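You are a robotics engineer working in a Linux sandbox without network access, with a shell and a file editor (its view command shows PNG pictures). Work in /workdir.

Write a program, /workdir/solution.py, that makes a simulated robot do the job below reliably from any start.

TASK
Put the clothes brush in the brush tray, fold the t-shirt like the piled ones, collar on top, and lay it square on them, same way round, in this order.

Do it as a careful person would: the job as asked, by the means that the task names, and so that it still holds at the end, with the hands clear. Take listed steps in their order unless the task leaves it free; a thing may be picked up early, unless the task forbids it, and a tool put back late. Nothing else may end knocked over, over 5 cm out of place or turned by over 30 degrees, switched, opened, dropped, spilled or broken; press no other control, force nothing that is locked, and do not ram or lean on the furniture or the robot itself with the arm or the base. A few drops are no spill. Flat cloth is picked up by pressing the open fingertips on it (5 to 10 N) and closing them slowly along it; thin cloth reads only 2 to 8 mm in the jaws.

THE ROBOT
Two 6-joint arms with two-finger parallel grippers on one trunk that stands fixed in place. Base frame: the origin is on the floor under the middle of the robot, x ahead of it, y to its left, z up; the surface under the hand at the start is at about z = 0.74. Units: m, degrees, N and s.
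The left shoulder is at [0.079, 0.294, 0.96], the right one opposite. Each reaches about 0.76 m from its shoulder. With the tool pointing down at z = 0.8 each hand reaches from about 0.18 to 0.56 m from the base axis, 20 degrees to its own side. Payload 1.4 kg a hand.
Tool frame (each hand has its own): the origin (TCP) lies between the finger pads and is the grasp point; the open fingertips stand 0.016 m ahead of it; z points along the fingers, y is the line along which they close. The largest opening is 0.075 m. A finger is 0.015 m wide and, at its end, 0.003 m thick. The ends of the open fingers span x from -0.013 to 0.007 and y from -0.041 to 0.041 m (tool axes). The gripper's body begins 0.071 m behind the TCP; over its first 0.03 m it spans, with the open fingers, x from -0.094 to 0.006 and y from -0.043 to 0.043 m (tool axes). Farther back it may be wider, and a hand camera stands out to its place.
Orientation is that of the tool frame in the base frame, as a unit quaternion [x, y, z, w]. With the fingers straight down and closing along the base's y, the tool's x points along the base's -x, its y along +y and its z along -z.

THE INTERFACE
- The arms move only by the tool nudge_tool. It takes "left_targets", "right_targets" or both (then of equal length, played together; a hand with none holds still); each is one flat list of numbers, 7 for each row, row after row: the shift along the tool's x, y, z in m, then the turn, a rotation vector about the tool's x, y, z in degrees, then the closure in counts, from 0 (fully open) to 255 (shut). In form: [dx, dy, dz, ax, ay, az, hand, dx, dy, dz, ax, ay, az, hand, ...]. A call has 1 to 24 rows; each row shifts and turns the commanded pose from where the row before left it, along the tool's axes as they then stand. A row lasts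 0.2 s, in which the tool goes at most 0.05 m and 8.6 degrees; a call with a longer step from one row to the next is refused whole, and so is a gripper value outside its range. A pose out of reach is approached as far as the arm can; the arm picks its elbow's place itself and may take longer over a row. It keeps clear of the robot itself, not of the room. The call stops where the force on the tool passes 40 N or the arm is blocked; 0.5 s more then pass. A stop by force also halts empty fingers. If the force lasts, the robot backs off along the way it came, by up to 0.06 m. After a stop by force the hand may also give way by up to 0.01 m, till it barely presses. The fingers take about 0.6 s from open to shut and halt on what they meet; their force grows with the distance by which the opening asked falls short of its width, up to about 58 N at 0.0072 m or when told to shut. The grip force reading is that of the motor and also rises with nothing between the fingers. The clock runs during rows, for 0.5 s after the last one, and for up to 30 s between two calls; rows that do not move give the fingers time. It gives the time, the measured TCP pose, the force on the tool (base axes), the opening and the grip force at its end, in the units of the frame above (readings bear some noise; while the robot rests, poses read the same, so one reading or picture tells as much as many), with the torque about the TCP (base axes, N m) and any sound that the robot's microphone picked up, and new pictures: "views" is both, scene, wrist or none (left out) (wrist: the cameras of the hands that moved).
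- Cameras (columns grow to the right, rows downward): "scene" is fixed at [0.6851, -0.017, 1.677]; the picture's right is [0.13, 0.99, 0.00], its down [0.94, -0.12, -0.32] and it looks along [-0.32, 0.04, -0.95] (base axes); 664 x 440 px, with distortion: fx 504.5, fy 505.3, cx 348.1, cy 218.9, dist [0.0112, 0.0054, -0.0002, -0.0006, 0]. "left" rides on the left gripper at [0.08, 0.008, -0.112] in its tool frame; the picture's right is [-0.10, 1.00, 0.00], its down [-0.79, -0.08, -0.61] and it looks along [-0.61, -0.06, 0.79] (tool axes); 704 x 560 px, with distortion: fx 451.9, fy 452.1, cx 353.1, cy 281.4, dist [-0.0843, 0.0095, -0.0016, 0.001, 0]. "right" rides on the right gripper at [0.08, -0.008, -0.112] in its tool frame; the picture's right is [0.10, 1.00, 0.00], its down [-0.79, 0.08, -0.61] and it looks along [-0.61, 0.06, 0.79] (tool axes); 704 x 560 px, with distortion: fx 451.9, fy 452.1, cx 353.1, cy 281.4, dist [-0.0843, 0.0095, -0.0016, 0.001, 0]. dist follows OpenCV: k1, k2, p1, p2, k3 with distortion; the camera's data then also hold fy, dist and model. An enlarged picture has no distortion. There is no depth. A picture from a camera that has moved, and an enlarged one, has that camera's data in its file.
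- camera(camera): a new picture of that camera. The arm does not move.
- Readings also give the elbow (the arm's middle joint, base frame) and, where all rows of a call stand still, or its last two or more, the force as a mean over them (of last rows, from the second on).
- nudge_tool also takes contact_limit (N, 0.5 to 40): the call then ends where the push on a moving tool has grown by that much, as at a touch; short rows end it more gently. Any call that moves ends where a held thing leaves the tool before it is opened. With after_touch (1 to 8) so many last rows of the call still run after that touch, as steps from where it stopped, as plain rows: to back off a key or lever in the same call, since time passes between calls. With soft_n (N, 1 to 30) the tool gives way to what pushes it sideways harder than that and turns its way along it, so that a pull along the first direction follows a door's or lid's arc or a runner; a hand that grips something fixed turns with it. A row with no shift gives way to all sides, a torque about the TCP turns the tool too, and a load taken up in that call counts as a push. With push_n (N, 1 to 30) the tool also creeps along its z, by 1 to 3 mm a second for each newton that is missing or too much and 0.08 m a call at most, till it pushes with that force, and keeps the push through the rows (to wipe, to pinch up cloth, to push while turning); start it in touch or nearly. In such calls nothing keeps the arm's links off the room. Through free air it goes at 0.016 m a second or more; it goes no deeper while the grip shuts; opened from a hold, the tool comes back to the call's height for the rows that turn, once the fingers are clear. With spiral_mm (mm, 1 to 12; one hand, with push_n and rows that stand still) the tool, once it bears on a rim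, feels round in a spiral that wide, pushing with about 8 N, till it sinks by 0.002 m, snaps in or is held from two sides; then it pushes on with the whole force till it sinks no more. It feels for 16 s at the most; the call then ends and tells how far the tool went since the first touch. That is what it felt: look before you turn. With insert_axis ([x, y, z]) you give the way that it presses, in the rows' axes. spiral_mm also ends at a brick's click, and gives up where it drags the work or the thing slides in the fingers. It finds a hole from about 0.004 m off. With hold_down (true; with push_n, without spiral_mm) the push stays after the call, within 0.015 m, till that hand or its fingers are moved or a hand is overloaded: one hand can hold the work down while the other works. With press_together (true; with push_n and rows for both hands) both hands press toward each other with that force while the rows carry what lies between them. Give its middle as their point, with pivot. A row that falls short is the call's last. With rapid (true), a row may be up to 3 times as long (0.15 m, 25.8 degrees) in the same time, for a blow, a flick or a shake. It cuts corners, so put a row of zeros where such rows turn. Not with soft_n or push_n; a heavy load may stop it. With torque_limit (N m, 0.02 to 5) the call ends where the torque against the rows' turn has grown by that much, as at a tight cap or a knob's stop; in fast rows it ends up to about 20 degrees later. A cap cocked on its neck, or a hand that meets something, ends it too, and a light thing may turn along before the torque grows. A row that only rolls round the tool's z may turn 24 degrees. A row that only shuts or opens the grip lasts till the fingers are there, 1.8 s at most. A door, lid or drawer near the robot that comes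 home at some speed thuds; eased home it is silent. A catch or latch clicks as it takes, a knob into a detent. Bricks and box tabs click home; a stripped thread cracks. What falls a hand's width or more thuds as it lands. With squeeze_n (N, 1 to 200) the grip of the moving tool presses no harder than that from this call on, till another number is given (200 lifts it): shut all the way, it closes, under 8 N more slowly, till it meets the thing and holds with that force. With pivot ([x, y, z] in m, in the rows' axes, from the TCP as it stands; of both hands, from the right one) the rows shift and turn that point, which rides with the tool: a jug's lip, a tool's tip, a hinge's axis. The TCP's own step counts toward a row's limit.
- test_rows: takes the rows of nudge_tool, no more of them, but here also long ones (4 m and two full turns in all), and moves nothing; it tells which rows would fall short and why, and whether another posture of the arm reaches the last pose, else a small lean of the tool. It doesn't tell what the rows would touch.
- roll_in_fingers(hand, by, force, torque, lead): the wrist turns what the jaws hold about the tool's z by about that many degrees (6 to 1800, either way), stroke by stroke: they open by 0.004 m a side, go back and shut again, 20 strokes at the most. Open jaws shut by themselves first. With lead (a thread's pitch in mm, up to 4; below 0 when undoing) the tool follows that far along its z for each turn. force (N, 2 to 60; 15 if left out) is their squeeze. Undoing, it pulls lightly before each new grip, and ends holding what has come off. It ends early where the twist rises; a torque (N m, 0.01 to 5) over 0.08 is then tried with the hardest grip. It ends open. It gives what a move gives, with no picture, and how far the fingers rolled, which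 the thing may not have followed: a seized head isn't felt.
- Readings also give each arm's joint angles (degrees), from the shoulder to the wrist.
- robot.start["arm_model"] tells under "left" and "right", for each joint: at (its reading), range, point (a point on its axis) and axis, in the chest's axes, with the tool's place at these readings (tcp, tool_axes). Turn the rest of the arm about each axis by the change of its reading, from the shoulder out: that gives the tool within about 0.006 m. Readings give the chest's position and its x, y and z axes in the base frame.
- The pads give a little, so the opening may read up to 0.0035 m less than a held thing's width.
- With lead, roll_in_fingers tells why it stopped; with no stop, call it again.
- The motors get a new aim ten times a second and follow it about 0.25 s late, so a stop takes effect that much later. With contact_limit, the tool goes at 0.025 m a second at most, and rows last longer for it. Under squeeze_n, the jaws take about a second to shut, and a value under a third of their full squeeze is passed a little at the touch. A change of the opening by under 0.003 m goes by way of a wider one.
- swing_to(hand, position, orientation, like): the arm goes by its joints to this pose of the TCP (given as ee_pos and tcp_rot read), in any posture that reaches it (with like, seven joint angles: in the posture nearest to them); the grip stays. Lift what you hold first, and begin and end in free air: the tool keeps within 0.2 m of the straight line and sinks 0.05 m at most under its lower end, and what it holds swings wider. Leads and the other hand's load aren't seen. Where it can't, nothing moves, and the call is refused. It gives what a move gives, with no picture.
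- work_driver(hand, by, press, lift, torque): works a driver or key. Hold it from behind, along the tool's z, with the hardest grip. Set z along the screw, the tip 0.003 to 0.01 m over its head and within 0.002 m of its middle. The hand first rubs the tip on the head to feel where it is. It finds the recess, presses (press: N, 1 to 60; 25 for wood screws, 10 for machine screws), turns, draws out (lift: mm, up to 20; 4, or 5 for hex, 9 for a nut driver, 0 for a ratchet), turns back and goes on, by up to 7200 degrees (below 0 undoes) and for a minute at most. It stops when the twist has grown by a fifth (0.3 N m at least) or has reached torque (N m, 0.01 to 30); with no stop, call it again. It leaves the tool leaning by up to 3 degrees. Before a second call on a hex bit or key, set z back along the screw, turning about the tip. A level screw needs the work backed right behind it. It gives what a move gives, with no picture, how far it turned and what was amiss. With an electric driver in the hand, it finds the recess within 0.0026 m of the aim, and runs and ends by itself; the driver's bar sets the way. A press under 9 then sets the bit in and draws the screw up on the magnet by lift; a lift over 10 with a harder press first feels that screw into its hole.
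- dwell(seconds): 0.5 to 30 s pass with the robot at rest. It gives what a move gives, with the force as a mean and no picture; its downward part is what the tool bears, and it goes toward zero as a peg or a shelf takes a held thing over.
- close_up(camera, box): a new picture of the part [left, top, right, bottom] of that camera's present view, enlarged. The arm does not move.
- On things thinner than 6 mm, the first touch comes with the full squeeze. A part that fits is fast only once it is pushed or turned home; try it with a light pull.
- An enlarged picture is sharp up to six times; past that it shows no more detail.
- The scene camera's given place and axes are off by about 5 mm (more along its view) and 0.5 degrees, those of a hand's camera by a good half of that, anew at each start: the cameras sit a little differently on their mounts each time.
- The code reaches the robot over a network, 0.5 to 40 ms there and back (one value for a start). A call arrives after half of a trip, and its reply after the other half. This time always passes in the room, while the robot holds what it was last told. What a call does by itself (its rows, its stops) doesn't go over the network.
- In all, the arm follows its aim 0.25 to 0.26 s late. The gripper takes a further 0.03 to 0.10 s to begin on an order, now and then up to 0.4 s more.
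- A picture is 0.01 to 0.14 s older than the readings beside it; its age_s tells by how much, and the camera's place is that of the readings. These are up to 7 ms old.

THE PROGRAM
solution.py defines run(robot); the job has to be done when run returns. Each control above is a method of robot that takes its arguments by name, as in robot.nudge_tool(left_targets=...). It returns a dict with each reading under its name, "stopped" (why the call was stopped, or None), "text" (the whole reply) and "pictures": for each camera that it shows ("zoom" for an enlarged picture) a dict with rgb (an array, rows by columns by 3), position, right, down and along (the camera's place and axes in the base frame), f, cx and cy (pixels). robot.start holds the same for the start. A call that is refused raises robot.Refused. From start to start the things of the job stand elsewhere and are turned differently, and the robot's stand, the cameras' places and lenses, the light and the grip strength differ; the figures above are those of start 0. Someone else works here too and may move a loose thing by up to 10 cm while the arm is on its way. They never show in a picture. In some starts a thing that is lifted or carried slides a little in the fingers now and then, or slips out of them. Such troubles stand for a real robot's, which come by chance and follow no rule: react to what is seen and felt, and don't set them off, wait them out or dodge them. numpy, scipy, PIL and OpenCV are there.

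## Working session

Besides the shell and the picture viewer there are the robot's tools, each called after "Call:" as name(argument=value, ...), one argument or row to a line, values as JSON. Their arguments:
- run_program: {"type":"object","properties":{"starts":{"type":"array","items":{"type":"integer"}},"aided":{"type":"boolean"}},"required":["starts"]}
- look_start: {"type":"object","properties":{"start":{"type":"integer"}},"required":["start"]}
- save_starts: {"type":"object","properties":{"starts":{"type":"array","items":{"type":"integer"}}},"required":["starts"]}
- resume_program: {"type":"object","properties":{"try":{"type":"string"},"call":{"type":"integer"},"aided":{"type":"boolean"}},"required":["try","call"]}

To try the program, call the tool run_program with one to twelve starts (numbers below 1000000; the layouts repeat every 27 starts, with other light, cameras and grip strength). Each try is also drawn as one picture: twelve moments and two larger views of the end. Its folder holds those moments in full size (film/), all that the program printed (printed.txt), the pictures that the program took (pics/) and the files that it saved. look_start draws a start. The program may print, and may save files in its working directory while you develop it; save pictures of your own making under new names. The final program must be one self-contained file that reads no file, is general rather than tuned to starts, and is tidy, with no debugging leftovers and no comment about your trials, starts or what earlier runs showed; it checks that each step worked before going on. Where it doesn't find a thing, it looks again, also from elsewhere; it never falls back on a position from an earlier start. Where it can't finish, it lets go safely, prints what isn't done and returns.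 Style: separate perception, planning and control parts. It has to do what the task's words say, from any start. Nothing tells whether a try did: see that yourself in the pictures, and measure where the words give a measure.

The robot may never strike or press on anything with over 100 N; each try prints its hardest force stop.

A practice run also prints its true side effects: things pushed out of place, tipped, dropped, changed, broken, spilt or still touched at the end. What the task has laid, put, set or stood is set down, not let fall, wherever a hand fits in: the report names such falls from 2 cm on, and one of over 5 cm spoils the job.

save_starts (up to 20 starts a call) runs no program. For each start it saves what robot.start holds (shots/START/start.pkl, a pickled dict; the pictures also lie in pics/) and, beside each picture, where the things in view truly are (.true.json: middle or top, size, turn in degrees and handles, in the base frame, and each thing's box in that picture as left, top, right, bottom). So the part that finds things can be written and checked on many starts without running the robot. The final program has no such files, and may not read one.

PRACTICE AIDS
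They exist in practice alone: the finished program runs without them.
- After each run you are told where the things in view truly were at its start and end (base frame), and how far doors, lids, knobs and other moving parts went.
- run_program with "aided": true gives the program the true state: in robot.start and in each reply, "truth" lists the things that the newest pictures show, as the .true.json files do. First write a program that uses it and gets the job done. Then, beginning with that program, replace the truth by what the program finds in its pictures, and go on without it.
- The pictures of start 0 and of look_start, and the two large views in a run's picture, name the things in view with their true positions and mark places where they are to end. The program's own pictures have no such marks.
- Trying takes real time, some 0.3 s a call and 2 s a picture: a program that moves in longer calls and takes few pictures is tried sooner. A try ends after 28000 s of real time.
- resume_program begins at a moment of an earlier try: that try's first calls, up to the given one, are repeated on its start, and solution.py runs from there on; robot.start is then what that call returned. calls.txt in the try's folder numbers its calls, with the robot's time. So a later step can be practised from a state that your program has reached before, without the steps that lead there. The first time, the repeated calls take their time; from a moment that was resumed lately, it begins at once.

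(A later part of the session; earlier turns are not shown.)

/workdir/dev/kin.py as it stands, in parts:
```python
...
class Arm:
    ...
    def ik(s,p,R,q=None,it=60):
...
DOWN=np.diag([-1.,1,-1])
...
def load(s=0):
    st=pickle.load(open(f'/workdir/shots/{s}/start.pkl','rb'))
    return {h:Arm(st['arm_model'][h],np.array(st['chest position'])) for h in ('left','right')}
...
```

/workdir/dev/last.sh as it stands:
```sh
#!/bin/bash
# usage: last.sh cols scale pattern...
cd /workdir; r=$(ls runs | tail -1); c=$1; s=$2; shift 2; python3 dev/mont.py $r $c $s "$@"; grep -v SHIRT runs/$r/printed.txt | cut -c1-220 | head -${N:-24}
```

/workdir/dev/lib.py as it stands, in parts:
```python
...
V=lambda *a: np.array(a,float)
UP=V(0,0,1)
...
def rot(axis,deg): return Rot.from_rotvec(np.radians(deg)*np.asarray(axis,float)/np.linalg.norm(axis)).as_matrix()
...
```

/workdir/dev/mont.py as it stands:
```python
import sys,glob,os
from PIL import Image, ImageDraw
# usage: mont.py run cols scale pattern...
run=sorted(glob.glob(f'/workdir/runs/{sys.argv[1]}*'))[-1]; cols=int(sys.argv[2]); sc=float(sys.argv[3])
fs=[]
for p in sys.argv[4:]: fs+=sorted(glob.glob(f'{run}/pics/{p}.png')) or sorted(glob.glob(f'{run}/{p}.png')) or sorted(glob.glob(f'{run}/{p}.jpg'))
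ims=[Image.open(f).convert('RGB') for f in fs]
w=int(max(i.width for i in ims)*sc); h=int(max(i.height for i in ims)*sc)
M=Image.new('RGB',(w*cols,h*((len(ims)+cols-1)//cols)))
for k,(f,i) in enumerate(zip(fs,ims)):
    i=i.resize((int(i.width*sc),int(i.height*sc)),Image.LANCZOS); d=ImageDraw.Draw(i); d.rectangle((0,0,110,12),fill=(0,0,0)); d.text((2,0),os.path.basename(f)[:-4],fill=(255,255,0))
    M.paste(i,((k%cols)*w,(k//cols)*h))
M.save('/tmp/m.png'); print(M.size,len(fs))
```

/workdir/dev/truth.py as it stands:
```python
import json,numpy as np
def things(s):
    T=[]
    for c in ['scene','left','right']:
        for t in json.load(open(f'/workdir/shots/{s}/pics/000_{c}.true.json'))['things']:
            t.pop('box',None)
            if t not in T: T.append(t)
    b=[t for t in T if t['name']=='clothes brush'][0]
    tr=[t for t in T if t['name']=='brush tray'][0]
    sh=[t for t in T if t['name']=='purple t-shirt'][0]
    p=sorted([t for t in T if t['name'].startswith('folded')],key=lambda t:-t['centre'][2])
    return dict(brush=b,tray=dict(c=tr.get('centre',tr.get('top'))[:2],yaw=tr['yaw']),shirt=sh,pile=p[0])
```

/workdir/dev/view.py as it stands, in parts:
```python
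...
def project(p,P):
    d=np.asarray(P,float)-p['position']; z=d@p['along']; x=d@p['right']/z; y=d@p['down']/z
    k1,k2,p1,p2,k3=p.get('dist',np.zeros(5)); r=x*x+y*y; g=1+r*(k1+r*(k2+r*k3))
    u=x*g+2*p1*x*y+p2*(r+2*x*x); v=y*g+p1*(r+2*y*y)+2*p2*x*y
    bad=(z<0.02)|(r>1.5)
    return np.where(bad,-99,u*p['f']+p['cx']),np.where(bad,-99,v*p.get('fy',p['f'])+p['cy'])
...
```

Call:
resume_program(
  try="008_start0",
  call=11,
  aided=true,
)

```text
start 0: the program ran to its end; ended at 74 s after 29 calls; force stops 0; side effects: clothes brush was let fall 3 cm into its place; picture: runs/021_start0/film.png
truly, at the start (base frame, m): clothes brush middle [0.47, 0.14, 0.761], turned -25.0 degrees; brush tray top [0.613, -0.196, 0.744], turned -108.0 degrees; purple t-shirt middle [0.469, 0.24, 0.742], its own corners (two of the hem, then the upper outer ends) [[0.209, 0.058, 0.742], [0.209, 0.422, 0.743], [0.596, 0.515, 0.743], [0.596, -0.035, 0.743]], the middle of its top edge [0.693, 0.24, 0.742], 100% lying open; folded purple t-shirt middle [0.334, -0.216, 0.792], turned -90.0 degrees; folded purple t-shirt middle [0.334, -0.214, 0.771], turned -89.0 degrees; folded purple t-shirt middle [0.337, -0.222, 0.75], turned -91.0 degrees; brush tray middle [0.613, -0.196, 0.752], turned -108.0 degrees
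truly, at the end (base frame, m): clothes brush middle [0.611, -0.191, 0.761], turned -85.0 degrees; brush tray top [0.614, -0.196, 0.744], turned -108.0 degrees; purple t-shirt middle [0.452, 0.246, 0.746], its own corners (two of the hem, then the upper outer ends) [[0.236, 0.205, 0.761], [0.213, 0.325, 0.769], [0.54, 0.481, 0.744], [0.564, 0.214, 0.761]], the middle of its top edge [0.673, 0.234, 0.742], 70% lying open; folded purple t-shirt middle [0.334, -0.216, 0.792], turned -90.0 degrees; folded purple t-shirt middle [0.334, -0.214, 0.771], turned -89.0 degrees; folded purple t-shirt middle [0.337, -0.222, 0.75], turned -91.0 degrees; brush tray middle [0.614, -0.196, 0.752], turned -108.0 degrees
T {'centre': [0.452, 0.245, 0.746], 'corners': [[0.539, 0.476, 0.742], [0.201, 0.33, 0.754], [0.206, 0.14, 0.752], [0.665, 0.133, 0.743]], 'top_z': 0.792, 'own_corners': [[0.236, 0.205, 0.761], [0.213, 0.324, 0.769], [0.539, 0.476, 0.742], [0.558, 0.223, 0.752]], 'lies_open': 0.69, 'neck': [0.673, 0.229, 0.742]}
[21] open t=58.2 real=248 stop=None
      left [0.557 0.23  0.764] err [-11.   3. -11.] ang 1.0 F [-1.6 -0.2  1.6] gap 0.0247 gf 0.1
[22] up t=60.9 real=264 stop=None
      left [0.343 0.482 0.937] err [ -7.   1. -13.] ang 2.3 F [-0.8 -0.5 -0.9] gap 0.0247 gf 0.1
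   SHIRT {'centre': [0.453, 0.244, 0.746], 'corners': [[0.576, 0.443, 0.741], [0.201, 0.33, 0.755], [0.206, 0.139, 0.752], [0.669, 0.133, 0.742]], 'top_z': 0.785, 'own_corners': [[0.236, 0.205, 0.761], [0.213, 0.324, 0.769], [0.539, 0.476, 0.742], [0.565, 0.213, 0.76]], 'lies_open': 0.7, 'neck': [0.675, 0.229, 0.742]}
[24] above t=63.2 real=276 stop=None
      left [0.541 0.477 0.758] err [-15.   2.  -6.] ang 1.5 F [ 0.9  1.4 12.7] gap 0.0295 gf 0.0
[25] close t=66.7 real=317 stop=None
      left [0.546 0.477 0.759] err [-9.  2. -5.] ang 0.7 F [3.3 1.  9.4] gap 0.0 gf 40.9
   SHIRT {'centre': [0.452, 0.247, 0.746], 'corners': [[0.567, 0.463, 0.741], [0.201, 0.33, 0.754], [0.206, 0.139, 0.752], [0.671, 0.138, 0.743]], 'top_z': 0.785, 'own_corners': [[0.236, 0.205, 0.761], [0.213, 0.326, 0.769], [0.542, 0.472, 0.741], [0.564, 0.214, 0.76]], 'lies_open': 0.7, 'neck': [0.673, 0.234, 0.742]}
[26] arc t=70.0 real=337 stop=None
      left [0.565 0.239 0.769] err [-4.  4. -6.] ang 2.6 F [-0.2 -0.1  1.9] gap 0.0 gf 40.8
   SHIRT {'centre': [0.452, 0.246, 0.746], 'corners': [[0.567, 0.461, 0.741], [0.201, 0.33, 0.754], [0.206, 0.139, 0.752], [0.671, 0.138, 0.743]], 'top_z': 0.785, 'own_corners': [[0.236, 0.205, 0.761], [0.213, 0.325, 0.769], [0.54, 0.481, 0.744], [0.564, 0.214, 0.76]], 'lies_open': 0.7, 'neck': [0.673, 0.234, 0.742]}
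[27] open t=71.2 real=348 stop=None
      left [0.569 0.237 0.769] err [ 1.  3. -6.] ang 1.1 F [-7.   0.6  1.5] gap 0.025 gf 0.1
[28] up t=73.9 real=367 stop=None
      left [0.351 0.477 0.942] err [ 1. -3. -9.] ang 1.3 F [ 0.2  1.  -1.9] gap 0.025 gf 0.2
   SHIRT {'centre': [0.452, 0.246, 0.746], 'corners': [[0.567, 0.461, 0.741], [0.201, 0.33, 0.754], [0.206, 0.139, 0.752], [0.671, 0.138, 0.743]], 'top_z': 0.784, 'own_corners': [[0.236, 0.205, 0.761], [0.213, 0.325, 0.769], [0.54, 0.481, 0.744], [0.564, 0.214, 0.761]], 'lies_open': 0.7, 'neck': [0.673, 0.234, 0.742]}
```

```bash
cd /workdir; N=30 dev/last.sh 4 0.45 '*left'; cp /tmp/m.png /tmp/a.png;  python3 dev/view.py 021 3 0.002 '*scene'
```

```text
(1264, 756) 10
[2] move t=24.1 real=5 stop=None
      left [0.332 0.049 0.881] err [ 4. -2.  1.] ang 1.5 F [-4.4  1.3 -0.1] gap 0.036 gf 0.1
[3] above t=25.6 real=7 stop=None
      left [0.273 0.053 0.779] err [ 1. -2.  3.] ang 0.9 F [0.3 0.5 1.1] gap 0.036 gf 0.0
[4] down t=26.5 real=12 stop=None
      left [0.271 0.056 0.759] err [ 0. -1.  3.] ang 0.6 F [-0.1  0.1  2. ] gap 0.036 gf 0.1
[5] close t=28.6 real=36 stop=None
      left [0.262 0.065 0.756] err [-9. -3.  0.] ang 2.9 F [ 4.3 -3.9  6.2] gap 0.0026 gf 36.8
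[6] arc t=30.3 real=55 stop=None
      left [0.277 0.183 0.765] err [ 4.  3. -6.] ang 2.6 F [-0.6  0.1  1.6] gap 0.0025 gf 36.6
[7] open t=31.9 real=66 stop=None
      left [0.281 0.198 0.767] err [ 8. -2. -9.] ang 1.2 F [ 2.4 -0.6 -2.3] gap 0.0202 gf 0.1
[8] up t=34.5 real=77 stop=None
      left [0.359 0.478 0.942] err [ 9. -2. -9.] ang 1.3 F [-3.6 -2.1 -0.6] gap 0.0202 gf 0.1
[10] move t=35.7 real=82 stop=None
      left [0.334 0.413 0.876] err [ 4. -1. -4.] ang 0.7 F [-0.8 -0.8  1.2] gap 0.0356 gf 0.1
[11] above t=37.2 real=83 stop=None
      left [0.276 0.406 0.772] err [ 2. -4. -3.] ang 1.7 F [0.5 0.1 1.9] gap 0.0356 gf 0.1
[12] down t=38.1 real=87 stop=None
      left [0.276 0.41  0.759] err [ 3. -2. -3.] ang 1.7 F [ 0.4 -1.6  7.8] gap 0.0352 gf 0.0
[13] close t=40.2 real=100 stop=None
      left [0.271 0.403 0.757] err [-1.  1. -5.] ang 1.8 F [3.6 1.5 4.6] gap 0.002 gf 18.5
[14] arc t=42.1 real=122 stop=None
      left [0.278 0.281 0.769] err [ 4. -4. -2.] ang 2.0 F [-3.4  0.9  1.6] gap 0.0017 gf 17.6
[15] open t=43.6 real=134 stop=None
      left [0.282 0.264 0.772] err [ 8. -1. -4.] ang 0.3 F [-3.4  0.9  1.4] gap 0.0197 gf 0.0
[16] up t=46.1 real=138 stop=None
      left [0.358 0.483 0.946] err [ 7.  2. -4.] ang 2.3 F [-3.4 -1.6  0.5] gap 0.0197 gf 0.2
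[18] above t=49.9 real=150 stop=None
      left [ 0.559 -0.011  0.762] err [ 8.  0. -1.] ang 0.5 F [-1.3  0.5  6.8] gap 0.0294 gf 0.1
(700, 1650, 3) 5
```

View /tmp/a.png

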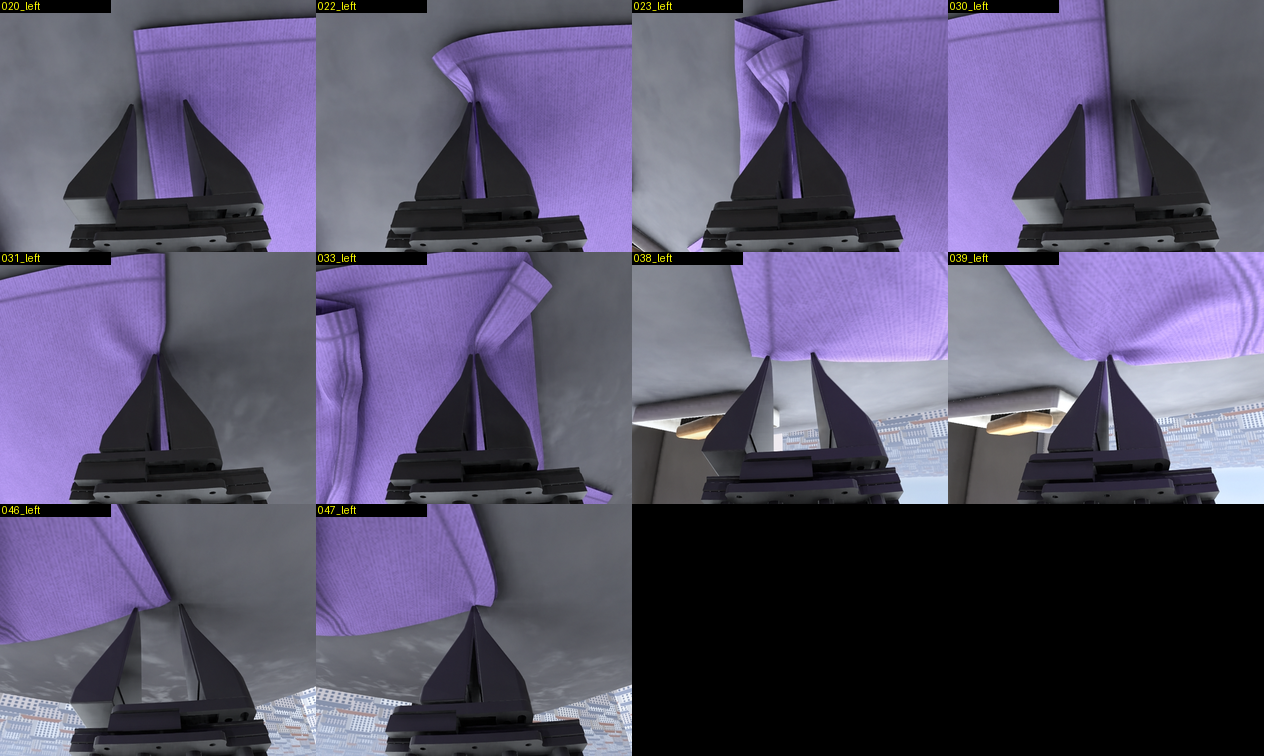

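View /tmp/m.png

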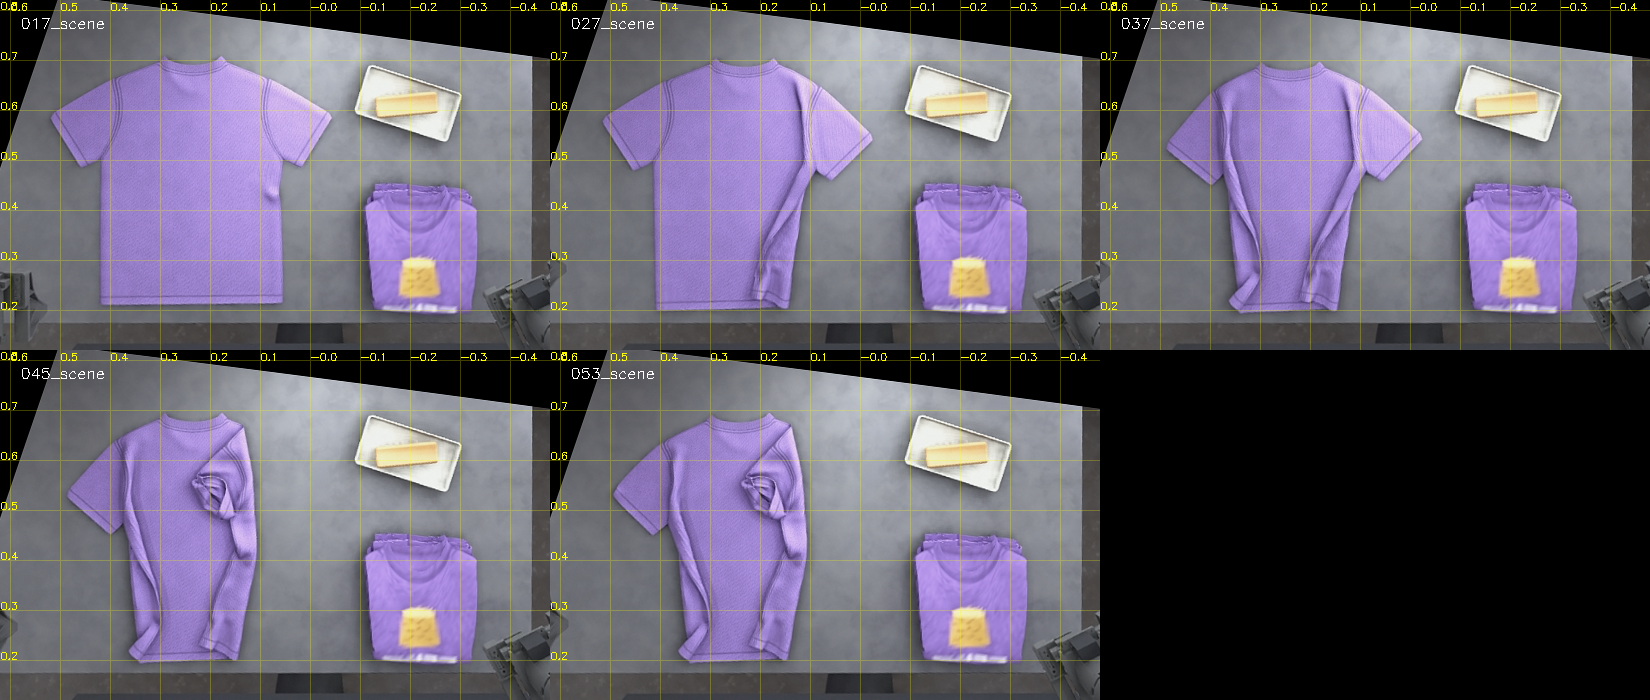

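```bash
cd /workdir; cat > /tmp/t.py <<'EOF'
import sys; sys.path.insert(0,'/workdir/dev')
from lib import *
from truth import things
A=load(0); a=A['right']
def feas(p,R):
    q,e=a.ik(p,R,it=40); m=np.degrees(np.minimum(q-a.rng[:,0],a.rng[:,1]-q))
    return e<1e-3 and (m>[3,3,12,3,3,3]).all()
def minside(p,yaw,lean):
    for s in range(0,60,4):
        if feas(p,rot(UP,yaw)@rot([1,0,0],s)@rot([0,1,0],-lean)@DOWN): return s
    return 99
for s in range(27):
    T=things(s); b=T['brush']; tr=T['tray']; sh=T['shirt']
    pb=V(*b['centre'])+[0,0,0.012]; pt=V(*tr['c'],0.773)
    row=[]
    for lean in (0,15,30,45):
        row.append((minside(pb,b['yaw'],lean),min(minside(pt,tr['yaw']+d,lean) for d in (0,12))))
    print(s,b['centre'][:2],b['yaw'],tr['c'],tr['yaw'],'shirt',sh['own_corners'][0][0],sh['centre'][1],'pile',T['pile']['centre'][:2],row)
EOF
python3 /tmp/t.py
```

```text
0 [0.47, 0.14] -25.0 [0.613, -0.196] -108.0 shirt 0.209 0.24 pile [0.334, -0.216] [(24, 8), (16, 12), (12, 52), (12, 99)]
1 [0.468, 0.094] -19.0 [0.635, -0.279] -98.0 shirt 0.209 0.19 pile [0.329, -0.237] [(16, 12), (8, 12), (0, 12), (0, 16)]
2 [0.47, 0.09] -25.0 [0.589, -0.301] -92.0 shirt 0.209 0.19 pile [0.335, -0.249] [(16, 0), (8, 0), (4, 0), (0, 0)]
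3 [0.47, 0.14] -25.0 [0.628, -0.176] -86.0 shirt 0.209 0.24 pile [0.327, -0.21] [(24, 12), (16, 12), (12, 12), (12, 16)]
4 [0.52, 0.09] -25.0 [0.721, -0.203] -82.0 shirt 0.259 0.19 pile [0.378, -0.247] [(28, 36), (16, 36), (12, 32), (8, 32)]
5 [0.464, 0.153] 2.0 [0.603, -0.209] -98.0 shirt 0.209 0.24 pile [0.333, -0.22] [(44, 4), (24, 8), (8, 8), (0, 16)]
6 [0.47, 0.04] -25.0 [0.574, -0.296] -81.0 shirt 0.209 0.14 pile [0.333, -0.331] [(8, 0), (0, 0), (0, 0), (0, 0)]
7 [0.517, 0.097] -12.0 [0.658, -0.208] -121.0 shirt 0.259 0.19 pile [0.383, -0.24] [(36, 24), (20, 99), (8, 99), (0, 99)]
8 [0.467, 0.062] 0.0 [0.658, -0.272] -99.0 shirt 0.209 0.14 pile [0.332, -0.261] [(20, 16), (0, 16), (0, 20), (0, 24)]
9 [0.471, 0.044] -23.0 [0.601, -0.259] -54.0 shirt 0.209 0.14 pile [0.334, -0.316] [(8, 12), (0, 0), (0, 0), (0, 0)]
10 [0.47, 0.09] -25.0 [0.685, -0.241] -52.0 shirt 0.209 0.19 pile [0.333, -0.254] [(16, 40), (8, 24), (4, 16), (0, 0)]
11 [0.462, 0.094] -26.0 [0.587, -0.259] -108.0 shirt 0.209 0.19 pile [0.334, -0.263] [(12, 0), (8, 0), (4, 8), (0, 99)]
12 [0.47, 0.14] -25.0 [0.592, -0.197] -90.0 shirt 0.209 0.24 pile [0.331, -0.204] [(24, 4), (16, 4), (12, 4), (12, 8)]
13 [0.47, 0.04] -25.0 [0.586, -0.294] -65.0 shirt 0.209 0.14 pile [0.327, -0.315] [(8, 4), (0, 0), (0, 0), (0, 0)]
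14 [0.465, 0.134] 5.0 [0.595, -0.227] -72.0 shirt 0.209 0.24 pile [0.334, -0.216] [(40, 4), (20, 0), (0, 0), (0, 0)]
15 [0.47, 0.14] -25.0 [0.569, -0.2] -95.0 shirt 0.209 0.24 pile [0.334, -0.216] [(24, 0), (16, 0), (12, 0), (12, 8)]
16 [0.47, 0.037] -14.0 [0.659, -0.282] -106.0 shirt 0.209 0.14 pile [0.331, -0.314] [(8, 16), (0, 16), (0, 20), (0, 28)]
17 [0.47, 0.04] -25.0 [0.644, -0.334] -93.0 shirt 0.209 0.14 pile [0.331, -0.301] [(8, 16), (0, 12), (0, 12), (0, 12)]
18 [0.47, 0.14] -25.0 [0.621, -0.244] -101.0 shirt 0.209 0.24 pile [0.333, -0.228] [(24, 8), (16, 8), (12, 12), (12, 20)]
19 [0.47, 0.09] -25.0 [0.588, -0.279] -65.0 shirt 0.209 0.19 pile [0.326, -0.256] [(16, 4), (8, 0), (4, 0), (0, 0)]
20 [0.52, 0.09] -25.0 [0.643, -0.305] -102.0 shirt 0.259 0.19 pile [0.375, -0.238] [(28, 12), (16, 12), (12, 16), (8, 20)]
21 [0.468, 0.157] -9.0 [0.556, -0.198] -83.0 shirt 0.209 0.24 pile [0.328, -0.216] [(36, 0), (20, 0), (12, 0), (4, 0)]
22 [0.464, 0.131] -13.0 [0.62, -0.167] -99.0 shirt 0.209 0.24 pile [0.334, -0.216] [(24, 8), (16, 12), (8, 16), (0, 99)]
23 [0.472, 0.038] -12.0 [0.662, -0.302] -90.0 shirt 0.209 0.14 pile [0.334, -0.242] [(12, 20), (0, 16), (0, 16), (0, 16)]
24 [0.52, 0.09] -25.0 [0.629, -0.244] -82.0 shirt 0.259 0.19 pile [0.384, -0.266] [(28, 12), (16, 12), (12, 8), (8, 4)]
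25 [0.522, 0.094] -7.0 [0.623, -0.269] -96.0 shirt 0.259 0.19 pile [0.377, -0.251] [(40, 8), (20, 8), (8, 8), (0, 12)]
26 [0.47, 0.14] -25.0 [0.596, -0.259] -93.0 shirt 0.209 0.24 pile [0.334, -0.216] [(24, 0), (16, 4), (12, 4), (12, 4)]
```

```bash
cd /workdir; python3 - <<'EOF'
from PIL import Image, ImageDraw
import pickle, numpy as np
ims=[]
for s in range(0,40,2):
    st=pickle.load(open(f'shots/{s}/start.pkl','rb')); i=Image.fromarray(st['pictures']['scene']['rgb']).resize((365,242),Image.LANCZOS); ImageDraw.Draw(i).text((2,2),str(s),fill=(255,255,0)); ims.append(i)
M=Image.new('RGB',(365*4,242*5))
for k,i in enumerate(ims): M.paste(i,((k%4)*365,(k//4)*242))
M.save('/tmp/m.png')
print(st.keys(), st['pictures']['scene'].keys())
EOF
```

```text
dict_keys(['stopped', 'text', 'clock', 'left_ee_pos', 'left_tcp_rot', 'left_contact_force', 'left_ft_torque', 'left_finger_gap', 'left_grasp_force', 'left_joint angles', 'left_elbow', 'right_ee_pos', 'right_tcp_rot', 'right_contact_force', 'right_ft_torque', 'right_finger_gap', 'right_grasp_force', 'right_joint angles', 'right_elbow', 'chest position', 'chest axes', 'pictures', 'arm_model']) dict_keys(['position', 'right', 'down', 'along', 'f', 'cx', 'cy', 'fy', 'dist', 'model', 'age_s', 'rgb'])
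```

View /tmp/m.png

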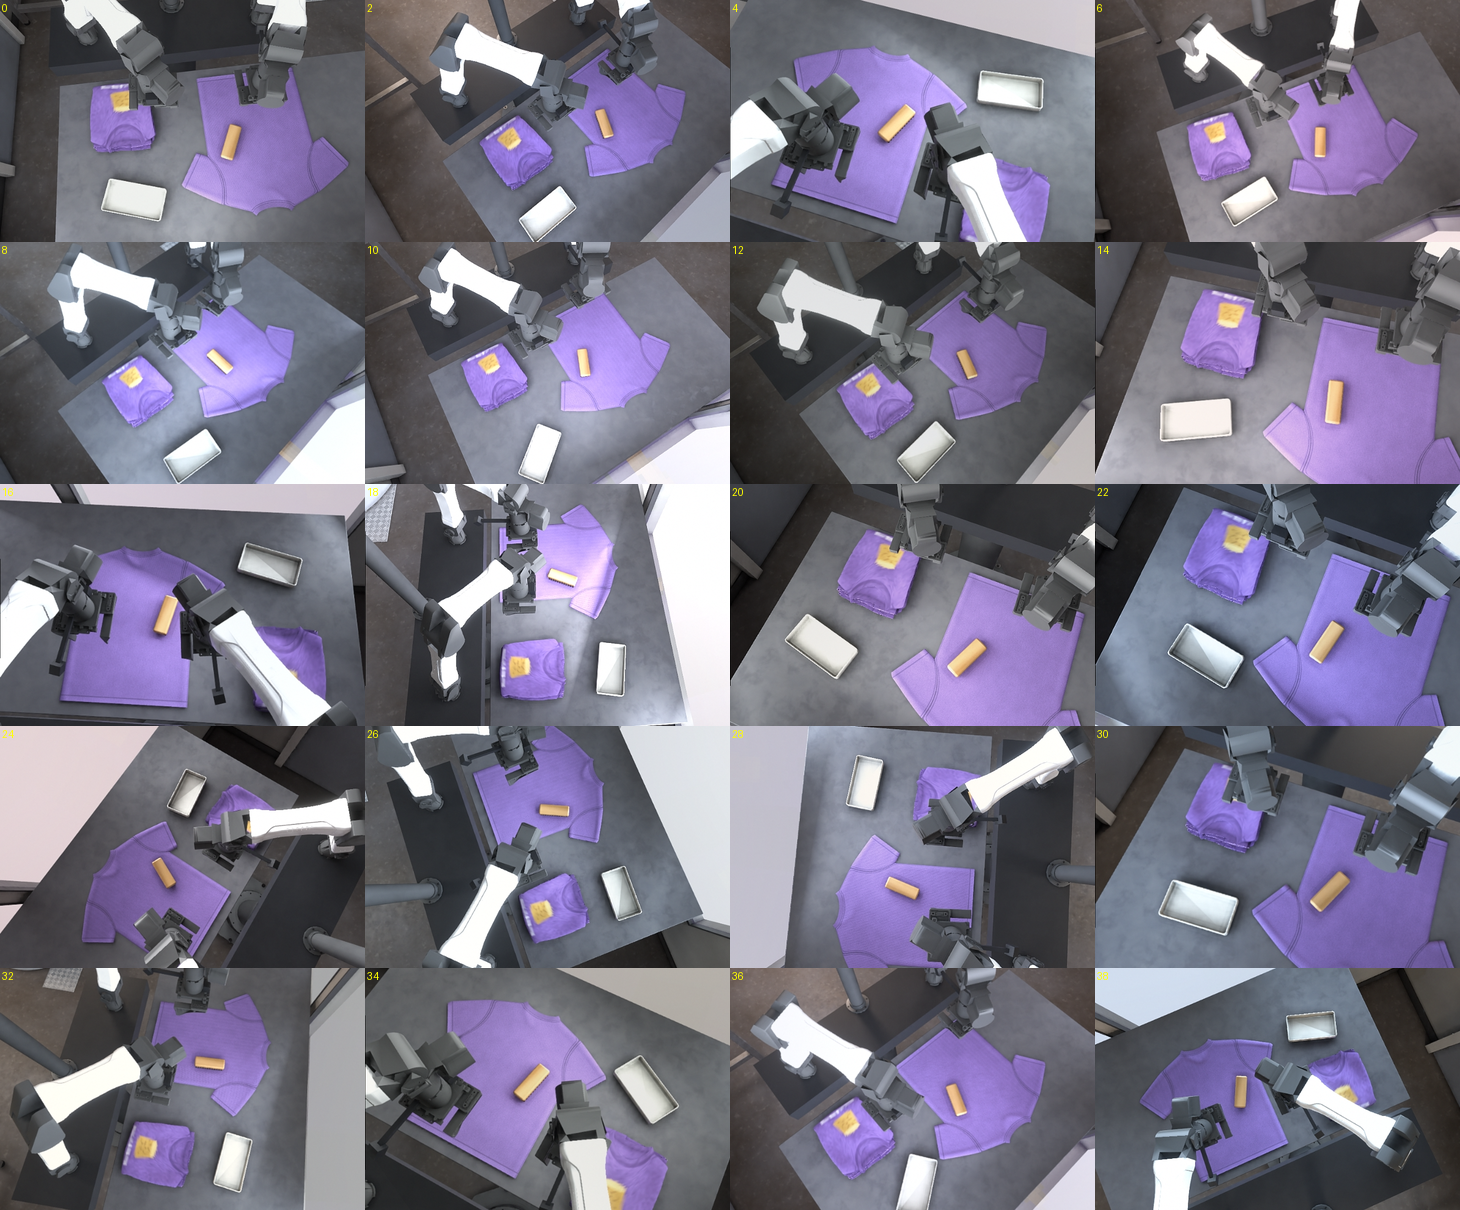

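```bash
cd /workdir; python3 dev/mont.py 009 4 0.45 '*left'; grep -v SHIRT runs/009_start0/printed.txt | cut -c1-200 | head -24
python3 - <<'EOF'
import pickle, numpy as np
for s in range(40):
    p=pickle.load(open(f'/workdir/shots/{s}/start.pkl','rb'))['pictures']['scene']; print(s,np.round(p['position'],2),int(p['f']),p['rgb'].shape[:2],end=' | ')
EOF
```

```text
(1264, 252) 4
[2] above t=25.1 real=9 stop=None
      left [ 0.547 -0.013  0.765] err [-4. -1.  0.] ang 1.5 F [-1.  -1.2  1.8] gap 0.035 gf 0.1
[3] close t=28.2 real=36 stop=None
      left [ 0.558 -0.018  0.761] err [ 7. -6. -3.] ang 2.0 F [0.1 0.5 7.8] gap 0.0022 gf 58.6
[5] arc t=31.5 real=68 stop=None
      left [0.561 0.24  0.769] err [-14.   1.  -8.] ang 2.3 F [-5.6  0.9  0.9] gap 0.0022 gf 58.0
[6] open t=37.2 real=102 stop=None
      left [0.564 0.241 0.769] err [-11.   2.  -8.] ang 1.0 F [-2.6  0.3  0.8] gap 0.025 gf 0.1
[7] up t=40.0 real=112 stop=None
      left [0.342 0.484 0.942] err [-9.  4. -9.] ang 1.7 F [ 1.2 -0.5 -1.9] gap 0.025 gf 0.2
[9] above t=42.4 real=119 stop=None
      left [0.548 0.469 0.761] err [-12.   3.  -5.] ang 1.1 F [-0.3 -0.5  2.1] gap 0.0352 gf 0.0
[10] close t=45.1 real=136 stop=None
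      left [0.555 0.469 0.759] err [-5.  3. -6.] ang 1.0 F [4.8 0.7 7.7] gap 0.0019 gf 58.0
[12] arc t=48.6 real=163 stop=None
      left [0.57  0.208 0.773] err [-5.  3. -4.] ang 2.8 F [ 0.  -0.3  2.4] gap 0.002 gf 57.9
[13] open t=49.7 real=168 stop=None
      left [0.572 0.207 0.772] err [-2.  1. -5.] ang 1.2 F [ 1.2 -0.3  1.6] gap 0.0248 gf 0.0
[14] up t=52.6 real=176 stop=None
      left [0.349 0.478 0.941] err [-1. -2. -9.] ang 1.4 F [ 0.8  1.1 -2.3] gap 0.0248 gf 0.0
0 [ 0.69 -0.02  1.68] 504 (440, 664) | 1 [ 0.71 -0.21  1.7 ] 460 (440, 664) | 2 [ 0.61 -0.27  1.7 ] 441 (440, 664) | 3 [ 0.66 -0.19  1.65] 447 (440, 664) | 4 [ 0.23 -0.08  1.67] 606 (440, 664) | 5 [ 0.7  -0.09  2.03] 606 (440, 664) | 6 [ 0.72 -0.2   2.04] 606 (440, 664) | 7 [0.35 0.06 1.69] 446 (440, 664) | 8 [ 0.68 -0.3   1.69] 437 (440, 664) | 9 [ 0.38 -0.05  1.72] 575 (440, 664) | 10 [ 0.7  -0.18  1.73] 437 (440, 664) | 11 [ 0.56 -0.38  1.66] 438 (440, 664) | 12 [ 0.63 -0.25  1.64] 446 (440, 664) | 13 [ 0.18 -0.07  1.68] 606 (440, 664) | 14 [0.67 0.04 1.68] 606 (440, 664) | 15 [ 0.54 -0.4   1.98] 606 (440, 664) | 16 [ 0.2  -0.06  1.69] 584 (440, 664) | 17 [ 0.5  -0.26  1.75] 426 (440, 664) | 18 [ 0.4  -0.48  2.  ] 606 (440, 664) | 19 [ 0.43 -0.21  1.72] 452 (440, 664) | 20 [0.73 0.04 1.69] 606 (440, 664) | 21 [ 0.21 -0.02  1.67] 606 (440, 664) | 22 [0.57 0.06 1.69] 606 (440, 664) | 23 [ 0.6  -0.06  1.74] 606 (440, 664) | 24 [0.38 0.09 1.69] 426 (440, 664) | 25 [ 0.44 -0.3   1.69] 453 (440, 664) | 26 [ 0.38 -0.13  1.73] 446 (440, 664) | 27 [ 0.41 -0.18  1.7 ] 472 (440, 664) | 28 [0.42 0.   1.74] 491 (440, 664) | 29 [ 0.23 -0.16  1.71] 606 (440, 664) | 30 [0.7  0.1  1.65] 606 (440, 664) | 31 [ 0.69 -0.18  1.69] 441 (440, 664) | 32 [ 0.46 -0.23  1.69] 446 (440, 664) | 33 [ 0.55 -0.22  1.71] 450 (440,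 664) | 34 [ 0.28 -0.11  1.68] 606 (440, 664) | 35 [ 0.56 -0.24  1.73] 457 (440, 664) | 36 [ 0.62 -0.24  1.69] 476 (440, 664) | 37 [ 0.63 -0.22  1.74] 436 (440, 664) | 38 [ 0.35 -0.05  1.72] 457 (440, 664) | 39 [ 0.18 -0.06  1.68] 606 (440, 664) | 
```

View /tmp/m.png

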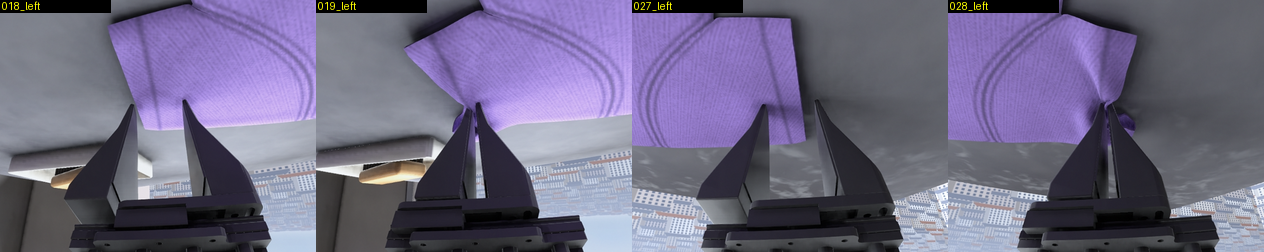

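```bash
cd /workdir; cat > /tmp/t.py <<'EOF'
import sys; sys.path.insert(0,'/workdir/dev')
from lib import *
from truth import things
from view import project
import cv2
def samp(p,P):
    u,v=project(p,P); ok=(u>1)&(v>1)&(u<p['rgb'].shape[1]-2)&(v<p['rgb'].shape[0]-2)
    im=cv2.GaussianBlur(p['rgb'],(0,0),0.8)
    return im[v[ok].astype(int),u[ok].astype(int)].astype(float)
def G(c,yaw,a,b,z,n=15):
    A,B=np.meshgrid(np.linspace(-a,a,n),np.linspace(-b,b,n)); R=rot(UP,yaw)
    return np.c_[A.ravel(),B.ravel(),0*A.ravel()]@R.T+[c[0],c[1],z]
for s in range(40):
    p=pickle.load(open(f'shots/{s}/start.pkl','rb'))['pictures']['scene']; p={k:np.array(v) if isinstance(v,list) else v for k,v in p.items()}
    T=things(s); c=T['shirt']['centre']
    S=samp(p,G([c[0]+0.09,c[1]+0.03],0,0.07,0.07,0.745)); B=samp(p,G(T['brush']['centre'],T['brush']['yaw'],0.04,0.008,0.779)); Y=samp(p,G(T['tray']['c'],T['tray']['yaw'],0.07,0.03,0.744)); Tb=samp(p,G([0.53,-0.36],0,0.01,0.05,0.74))
    pu=lambda X:(np.minimum(X[:,0],X[:,2])-X[:,1])/(X.mean(1)+10)
    p2=lambda X:((X[:,0]+X[:,2])/2-X[:,1])/(X.mean(1)+10)
    wd=lambda X:(X[:,0]-X[:,2])/(X.mean(1)+10)
    m=lambda X:np.median(X,0).astype(int)
    print(s,'shirt',m(S),np.percentile(p2(S),[10,50]).round(2),'brush',m(B),np.percentile(wd(B),[10,50]).round(2),np.median(p2(B)).round(2),'tray',m(Y),'table',m(Tb),np.median(p2(Tb)).round(2),np.median(wd(Tb)).round(2))
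EOF
python3 /tmp/t.py
```

```text
0 shirt [144 119 191] [0.29 0.3 ] brush [228 189 134] [0.46 0.48] -0.04 tray [238 240 237] table [127 130 137] 0.02 -0.06
1 shirt [168 145 243] [0.3  0.31] brush [254 216 163] [0.37 0.41] -0.03 tray [227 235 244] table [117 124 142] 0.04 -0.18
2 shirt [134 111 191] [0.32 0.33] brush [224 182 133] [0.47 0.48] -0.02 tray [254 255 255] table [ 87  90 100] 0.04 -0.14
3 shirt [154 128 207] [0.29 0.3 ] brush [255 220 164] [0.32 0.38] -0.05 tray [255 250 245] table [132 136 145] 0.02 -0.09
4 shirt [156 135 214] [-0.01  0.28] brush [255 226 167] [0.34 0.39] -0.07 tray [254 255 254] table [128 134 143] 0.01 -0.1
5 shirt [132 116 203] [0.31 0.32] brush [221 192 150] [0.35 0.36] -0.03 tray [214 229 239] table [124 137 157] 0.03 -0.22
6 shirt [156 122 193] [0.31 0.31] brush [250 199 140] [0.52 0.53] -0.02 tray [255 255 252] table [114 109 115] 0.04 -0.01
7 shirt [ 99  89 162] [0.32 0.32] brush [177 156 119] [0.35 0.36] -0.05 tray [177 195 208] table [ 99 113 132] 0.02 -0.27
8 shirt [177 157 254] [0.24 0.29] brush [254 228 173] [0.24 0.35] -0.06 tray [252 254 255] table [155 167 188] 0.03 -0.19
9 shirt [155 138 223] [0.27 0.28] brush [253 233 173] [0.27 0.34] -0.09 tray [255 255 255] table [126 137 149] 0.0 -0.16
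10 shirt [184 155 252] [0.29 0.3 ] brush [255 229 174] [0.3  0.35] -0.06 tray [255 255 255] table [144 148 163] 0.04 -0.12
11 shirt [101  86 151] [0.32 0.32] brush [181 151 111] [0.44 0.45] -0.03 tray [187 196 202] table [113 119 134] 0.03 -0.16
12 shirt [126 104 166] [0.29 0.3 ] brush [199 159 105] [0.52 0.57] -0.04 tray [213 215 209] table [119 122 126] 0.0 -0.05
13 shirt [139 121 204] [0.  0.3] brush [224 188 133] [0.44 0.48] -0.05 tray [219 233 236] table [ 97 105 118] 0.01 -0.17
14 shirt [160 130 203] [0.29 0.3 ] brush [246 206 149] [0.42 0.46] -0.04 tray [250 242 238] table [143 141 147] 0.03 -0.03
15 shirt [127 106 181] [0.32 0.32] brush [208 170 126] [0.45 0.46] -0.02 tray [176 180 183] table [109 114 127] 0.03 -0.14
16 shirt [154 130 213] [0.02 0.3 ] brush [228 184 126] [0.43 0.52] -0.03 tray [191 196 196] table [ 95  99 108] 0.03 -0.12
17 shirt [171 150 247] [0.29 0.3 ] brush [254 224 173] [0.31 0.35] -0.04 tray [255 255 255] table [140 149 168] 0.03 -0.17
18 shirt [209 177 254] [0.19 0.25] brush [255 255 249] [0.   0.02] -0.01 tray [241 244 244] table [127 131 143] 0.03 -0.11
19 shirt [194 161 253] [0.27 0.3 ] brush [255 244 183] [0.22 0.3 ] -0.1 tray [255 255 255] table [142 143 154] 0.04 -0.08
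20 shirt [169 141 218] [0.28 0.28] brush [245 210 151] [0.4  0.44] -0.06 tray [236 235 231] table [123 124 128] 0.01 -0.04
21 shirt [112  95 172] [0.34 0.34] brush [171 139 102] [0.43 0.47] -0.02 tray [157 162 173] table [ 99 105 124] 0.05 -0.21
22 shirt [138 124 213] [0.3  0.31] brush [227 203 159] [0.31 0.33] -0.05 tray [164 175 183] table [131 144 165] 0.02 -0.22
23 shirt [163 130 217] [0.32 0.33] brush [243 190 135] [0.48 0.54] -0.01 tray [201 196 198] table [129 128 141] 0.05 -0.09
24 shirt [114  91 152] [0.32 0.33] brush [188 146  98] [0.56 0.58] -0.02 tray [176 173 168] table [104 103 108] 0.03 -0.04
25 shirt [145 113 176] [0.3  0.31] brush [231 178 117] [0.59 0.62] -0.02 tray [249 240 227] table [122 117 119] 0.03 0.02
26 shirt [139 119 197] [0.3 0.3] brush [229 193 142] [0.42 0.44] -0.04 tray [195 203 204] table [107 114 125] 0.01 -0.14
27 shirt [121 108 190] [0.31 0.32] brush [198 170 128] [0.37 0.4 ] -0.04 tray [184 202 212] table [ 89 100 117] 0.03 -0.25
28 shirt [143 119 199] [0.3  0.31] brush [232 191 141] [0.43 0.46] -0.02 tray [250 247 241] table [122 128 141] 0.03 -0.14
29 shirt [156 131 207] [0.28 0.29] brush [255 224 159] [0.38 0.43] -0.07 tray [253 254 252] table [92 90 95] -0.0 -0.03
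30 shirt [115  97 167] [0.31 0.32] brush [189 158 114] [0.44 0.46] -0.03 tray [221 234 240] table [116 125 142] 0.02 -0.19
31 shirt [129 105 183] [0.33 0.34] brush [209 167 122] [0.48 0.49] -0.01 tray [233 234 242] table [122 124 141] 0.05 -0.13
32 shirt [132 108 176] [0.3  0.31] brush [219 176 122] [0.51 0.53] -0.03 tray [251 250 243] table [114 118 126] 0.02 -0.09
33 shirt [180 143 226] [0.31 0.31] brush [254 205 148] [0.42 0.5 ] -0.02 tray [255 255 251] table [135 130 140] 0.04 -0.02
34 shirt [159 134 205] [0.26 0.27] brush [235 208 149] [0.38 0.41] -0.08 tray [227 228 222] table [115 117 120] 0.0 -0.04
35 shirt [133 112 190] [0.31 0.32] brush [204 165 115] [0.49 0.52] -0.03 tray [252 254 254] table [120 126 139] 0.02 -0.14
36 shirt [155 128 214] [0.32 0.32] brush [240 195 145] [0.45 0.47] -0.01 tray [252 253 255] table [130 134 149] 0.04 -0.13
37 shirt [130 116 202] [0.31 0.32] brush [211 184 141] [0.34 0.37] -0.04 tray [211 230 242] table [116 131 151] 0.02 -0.25
38 shirt [109  94 161] [0.3  0.31] brush [185 156 112] [0.44 0.45] -0.05 tray [187 199 204] table [107 119 134] 0.01 -0.2
39 shirt [140 120 204] [0.3  0.32] brush [236 198 151] [0.39 0.41] -0.02 tray [243 251 254] table [110 118 131] 0.02 -0.17
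```

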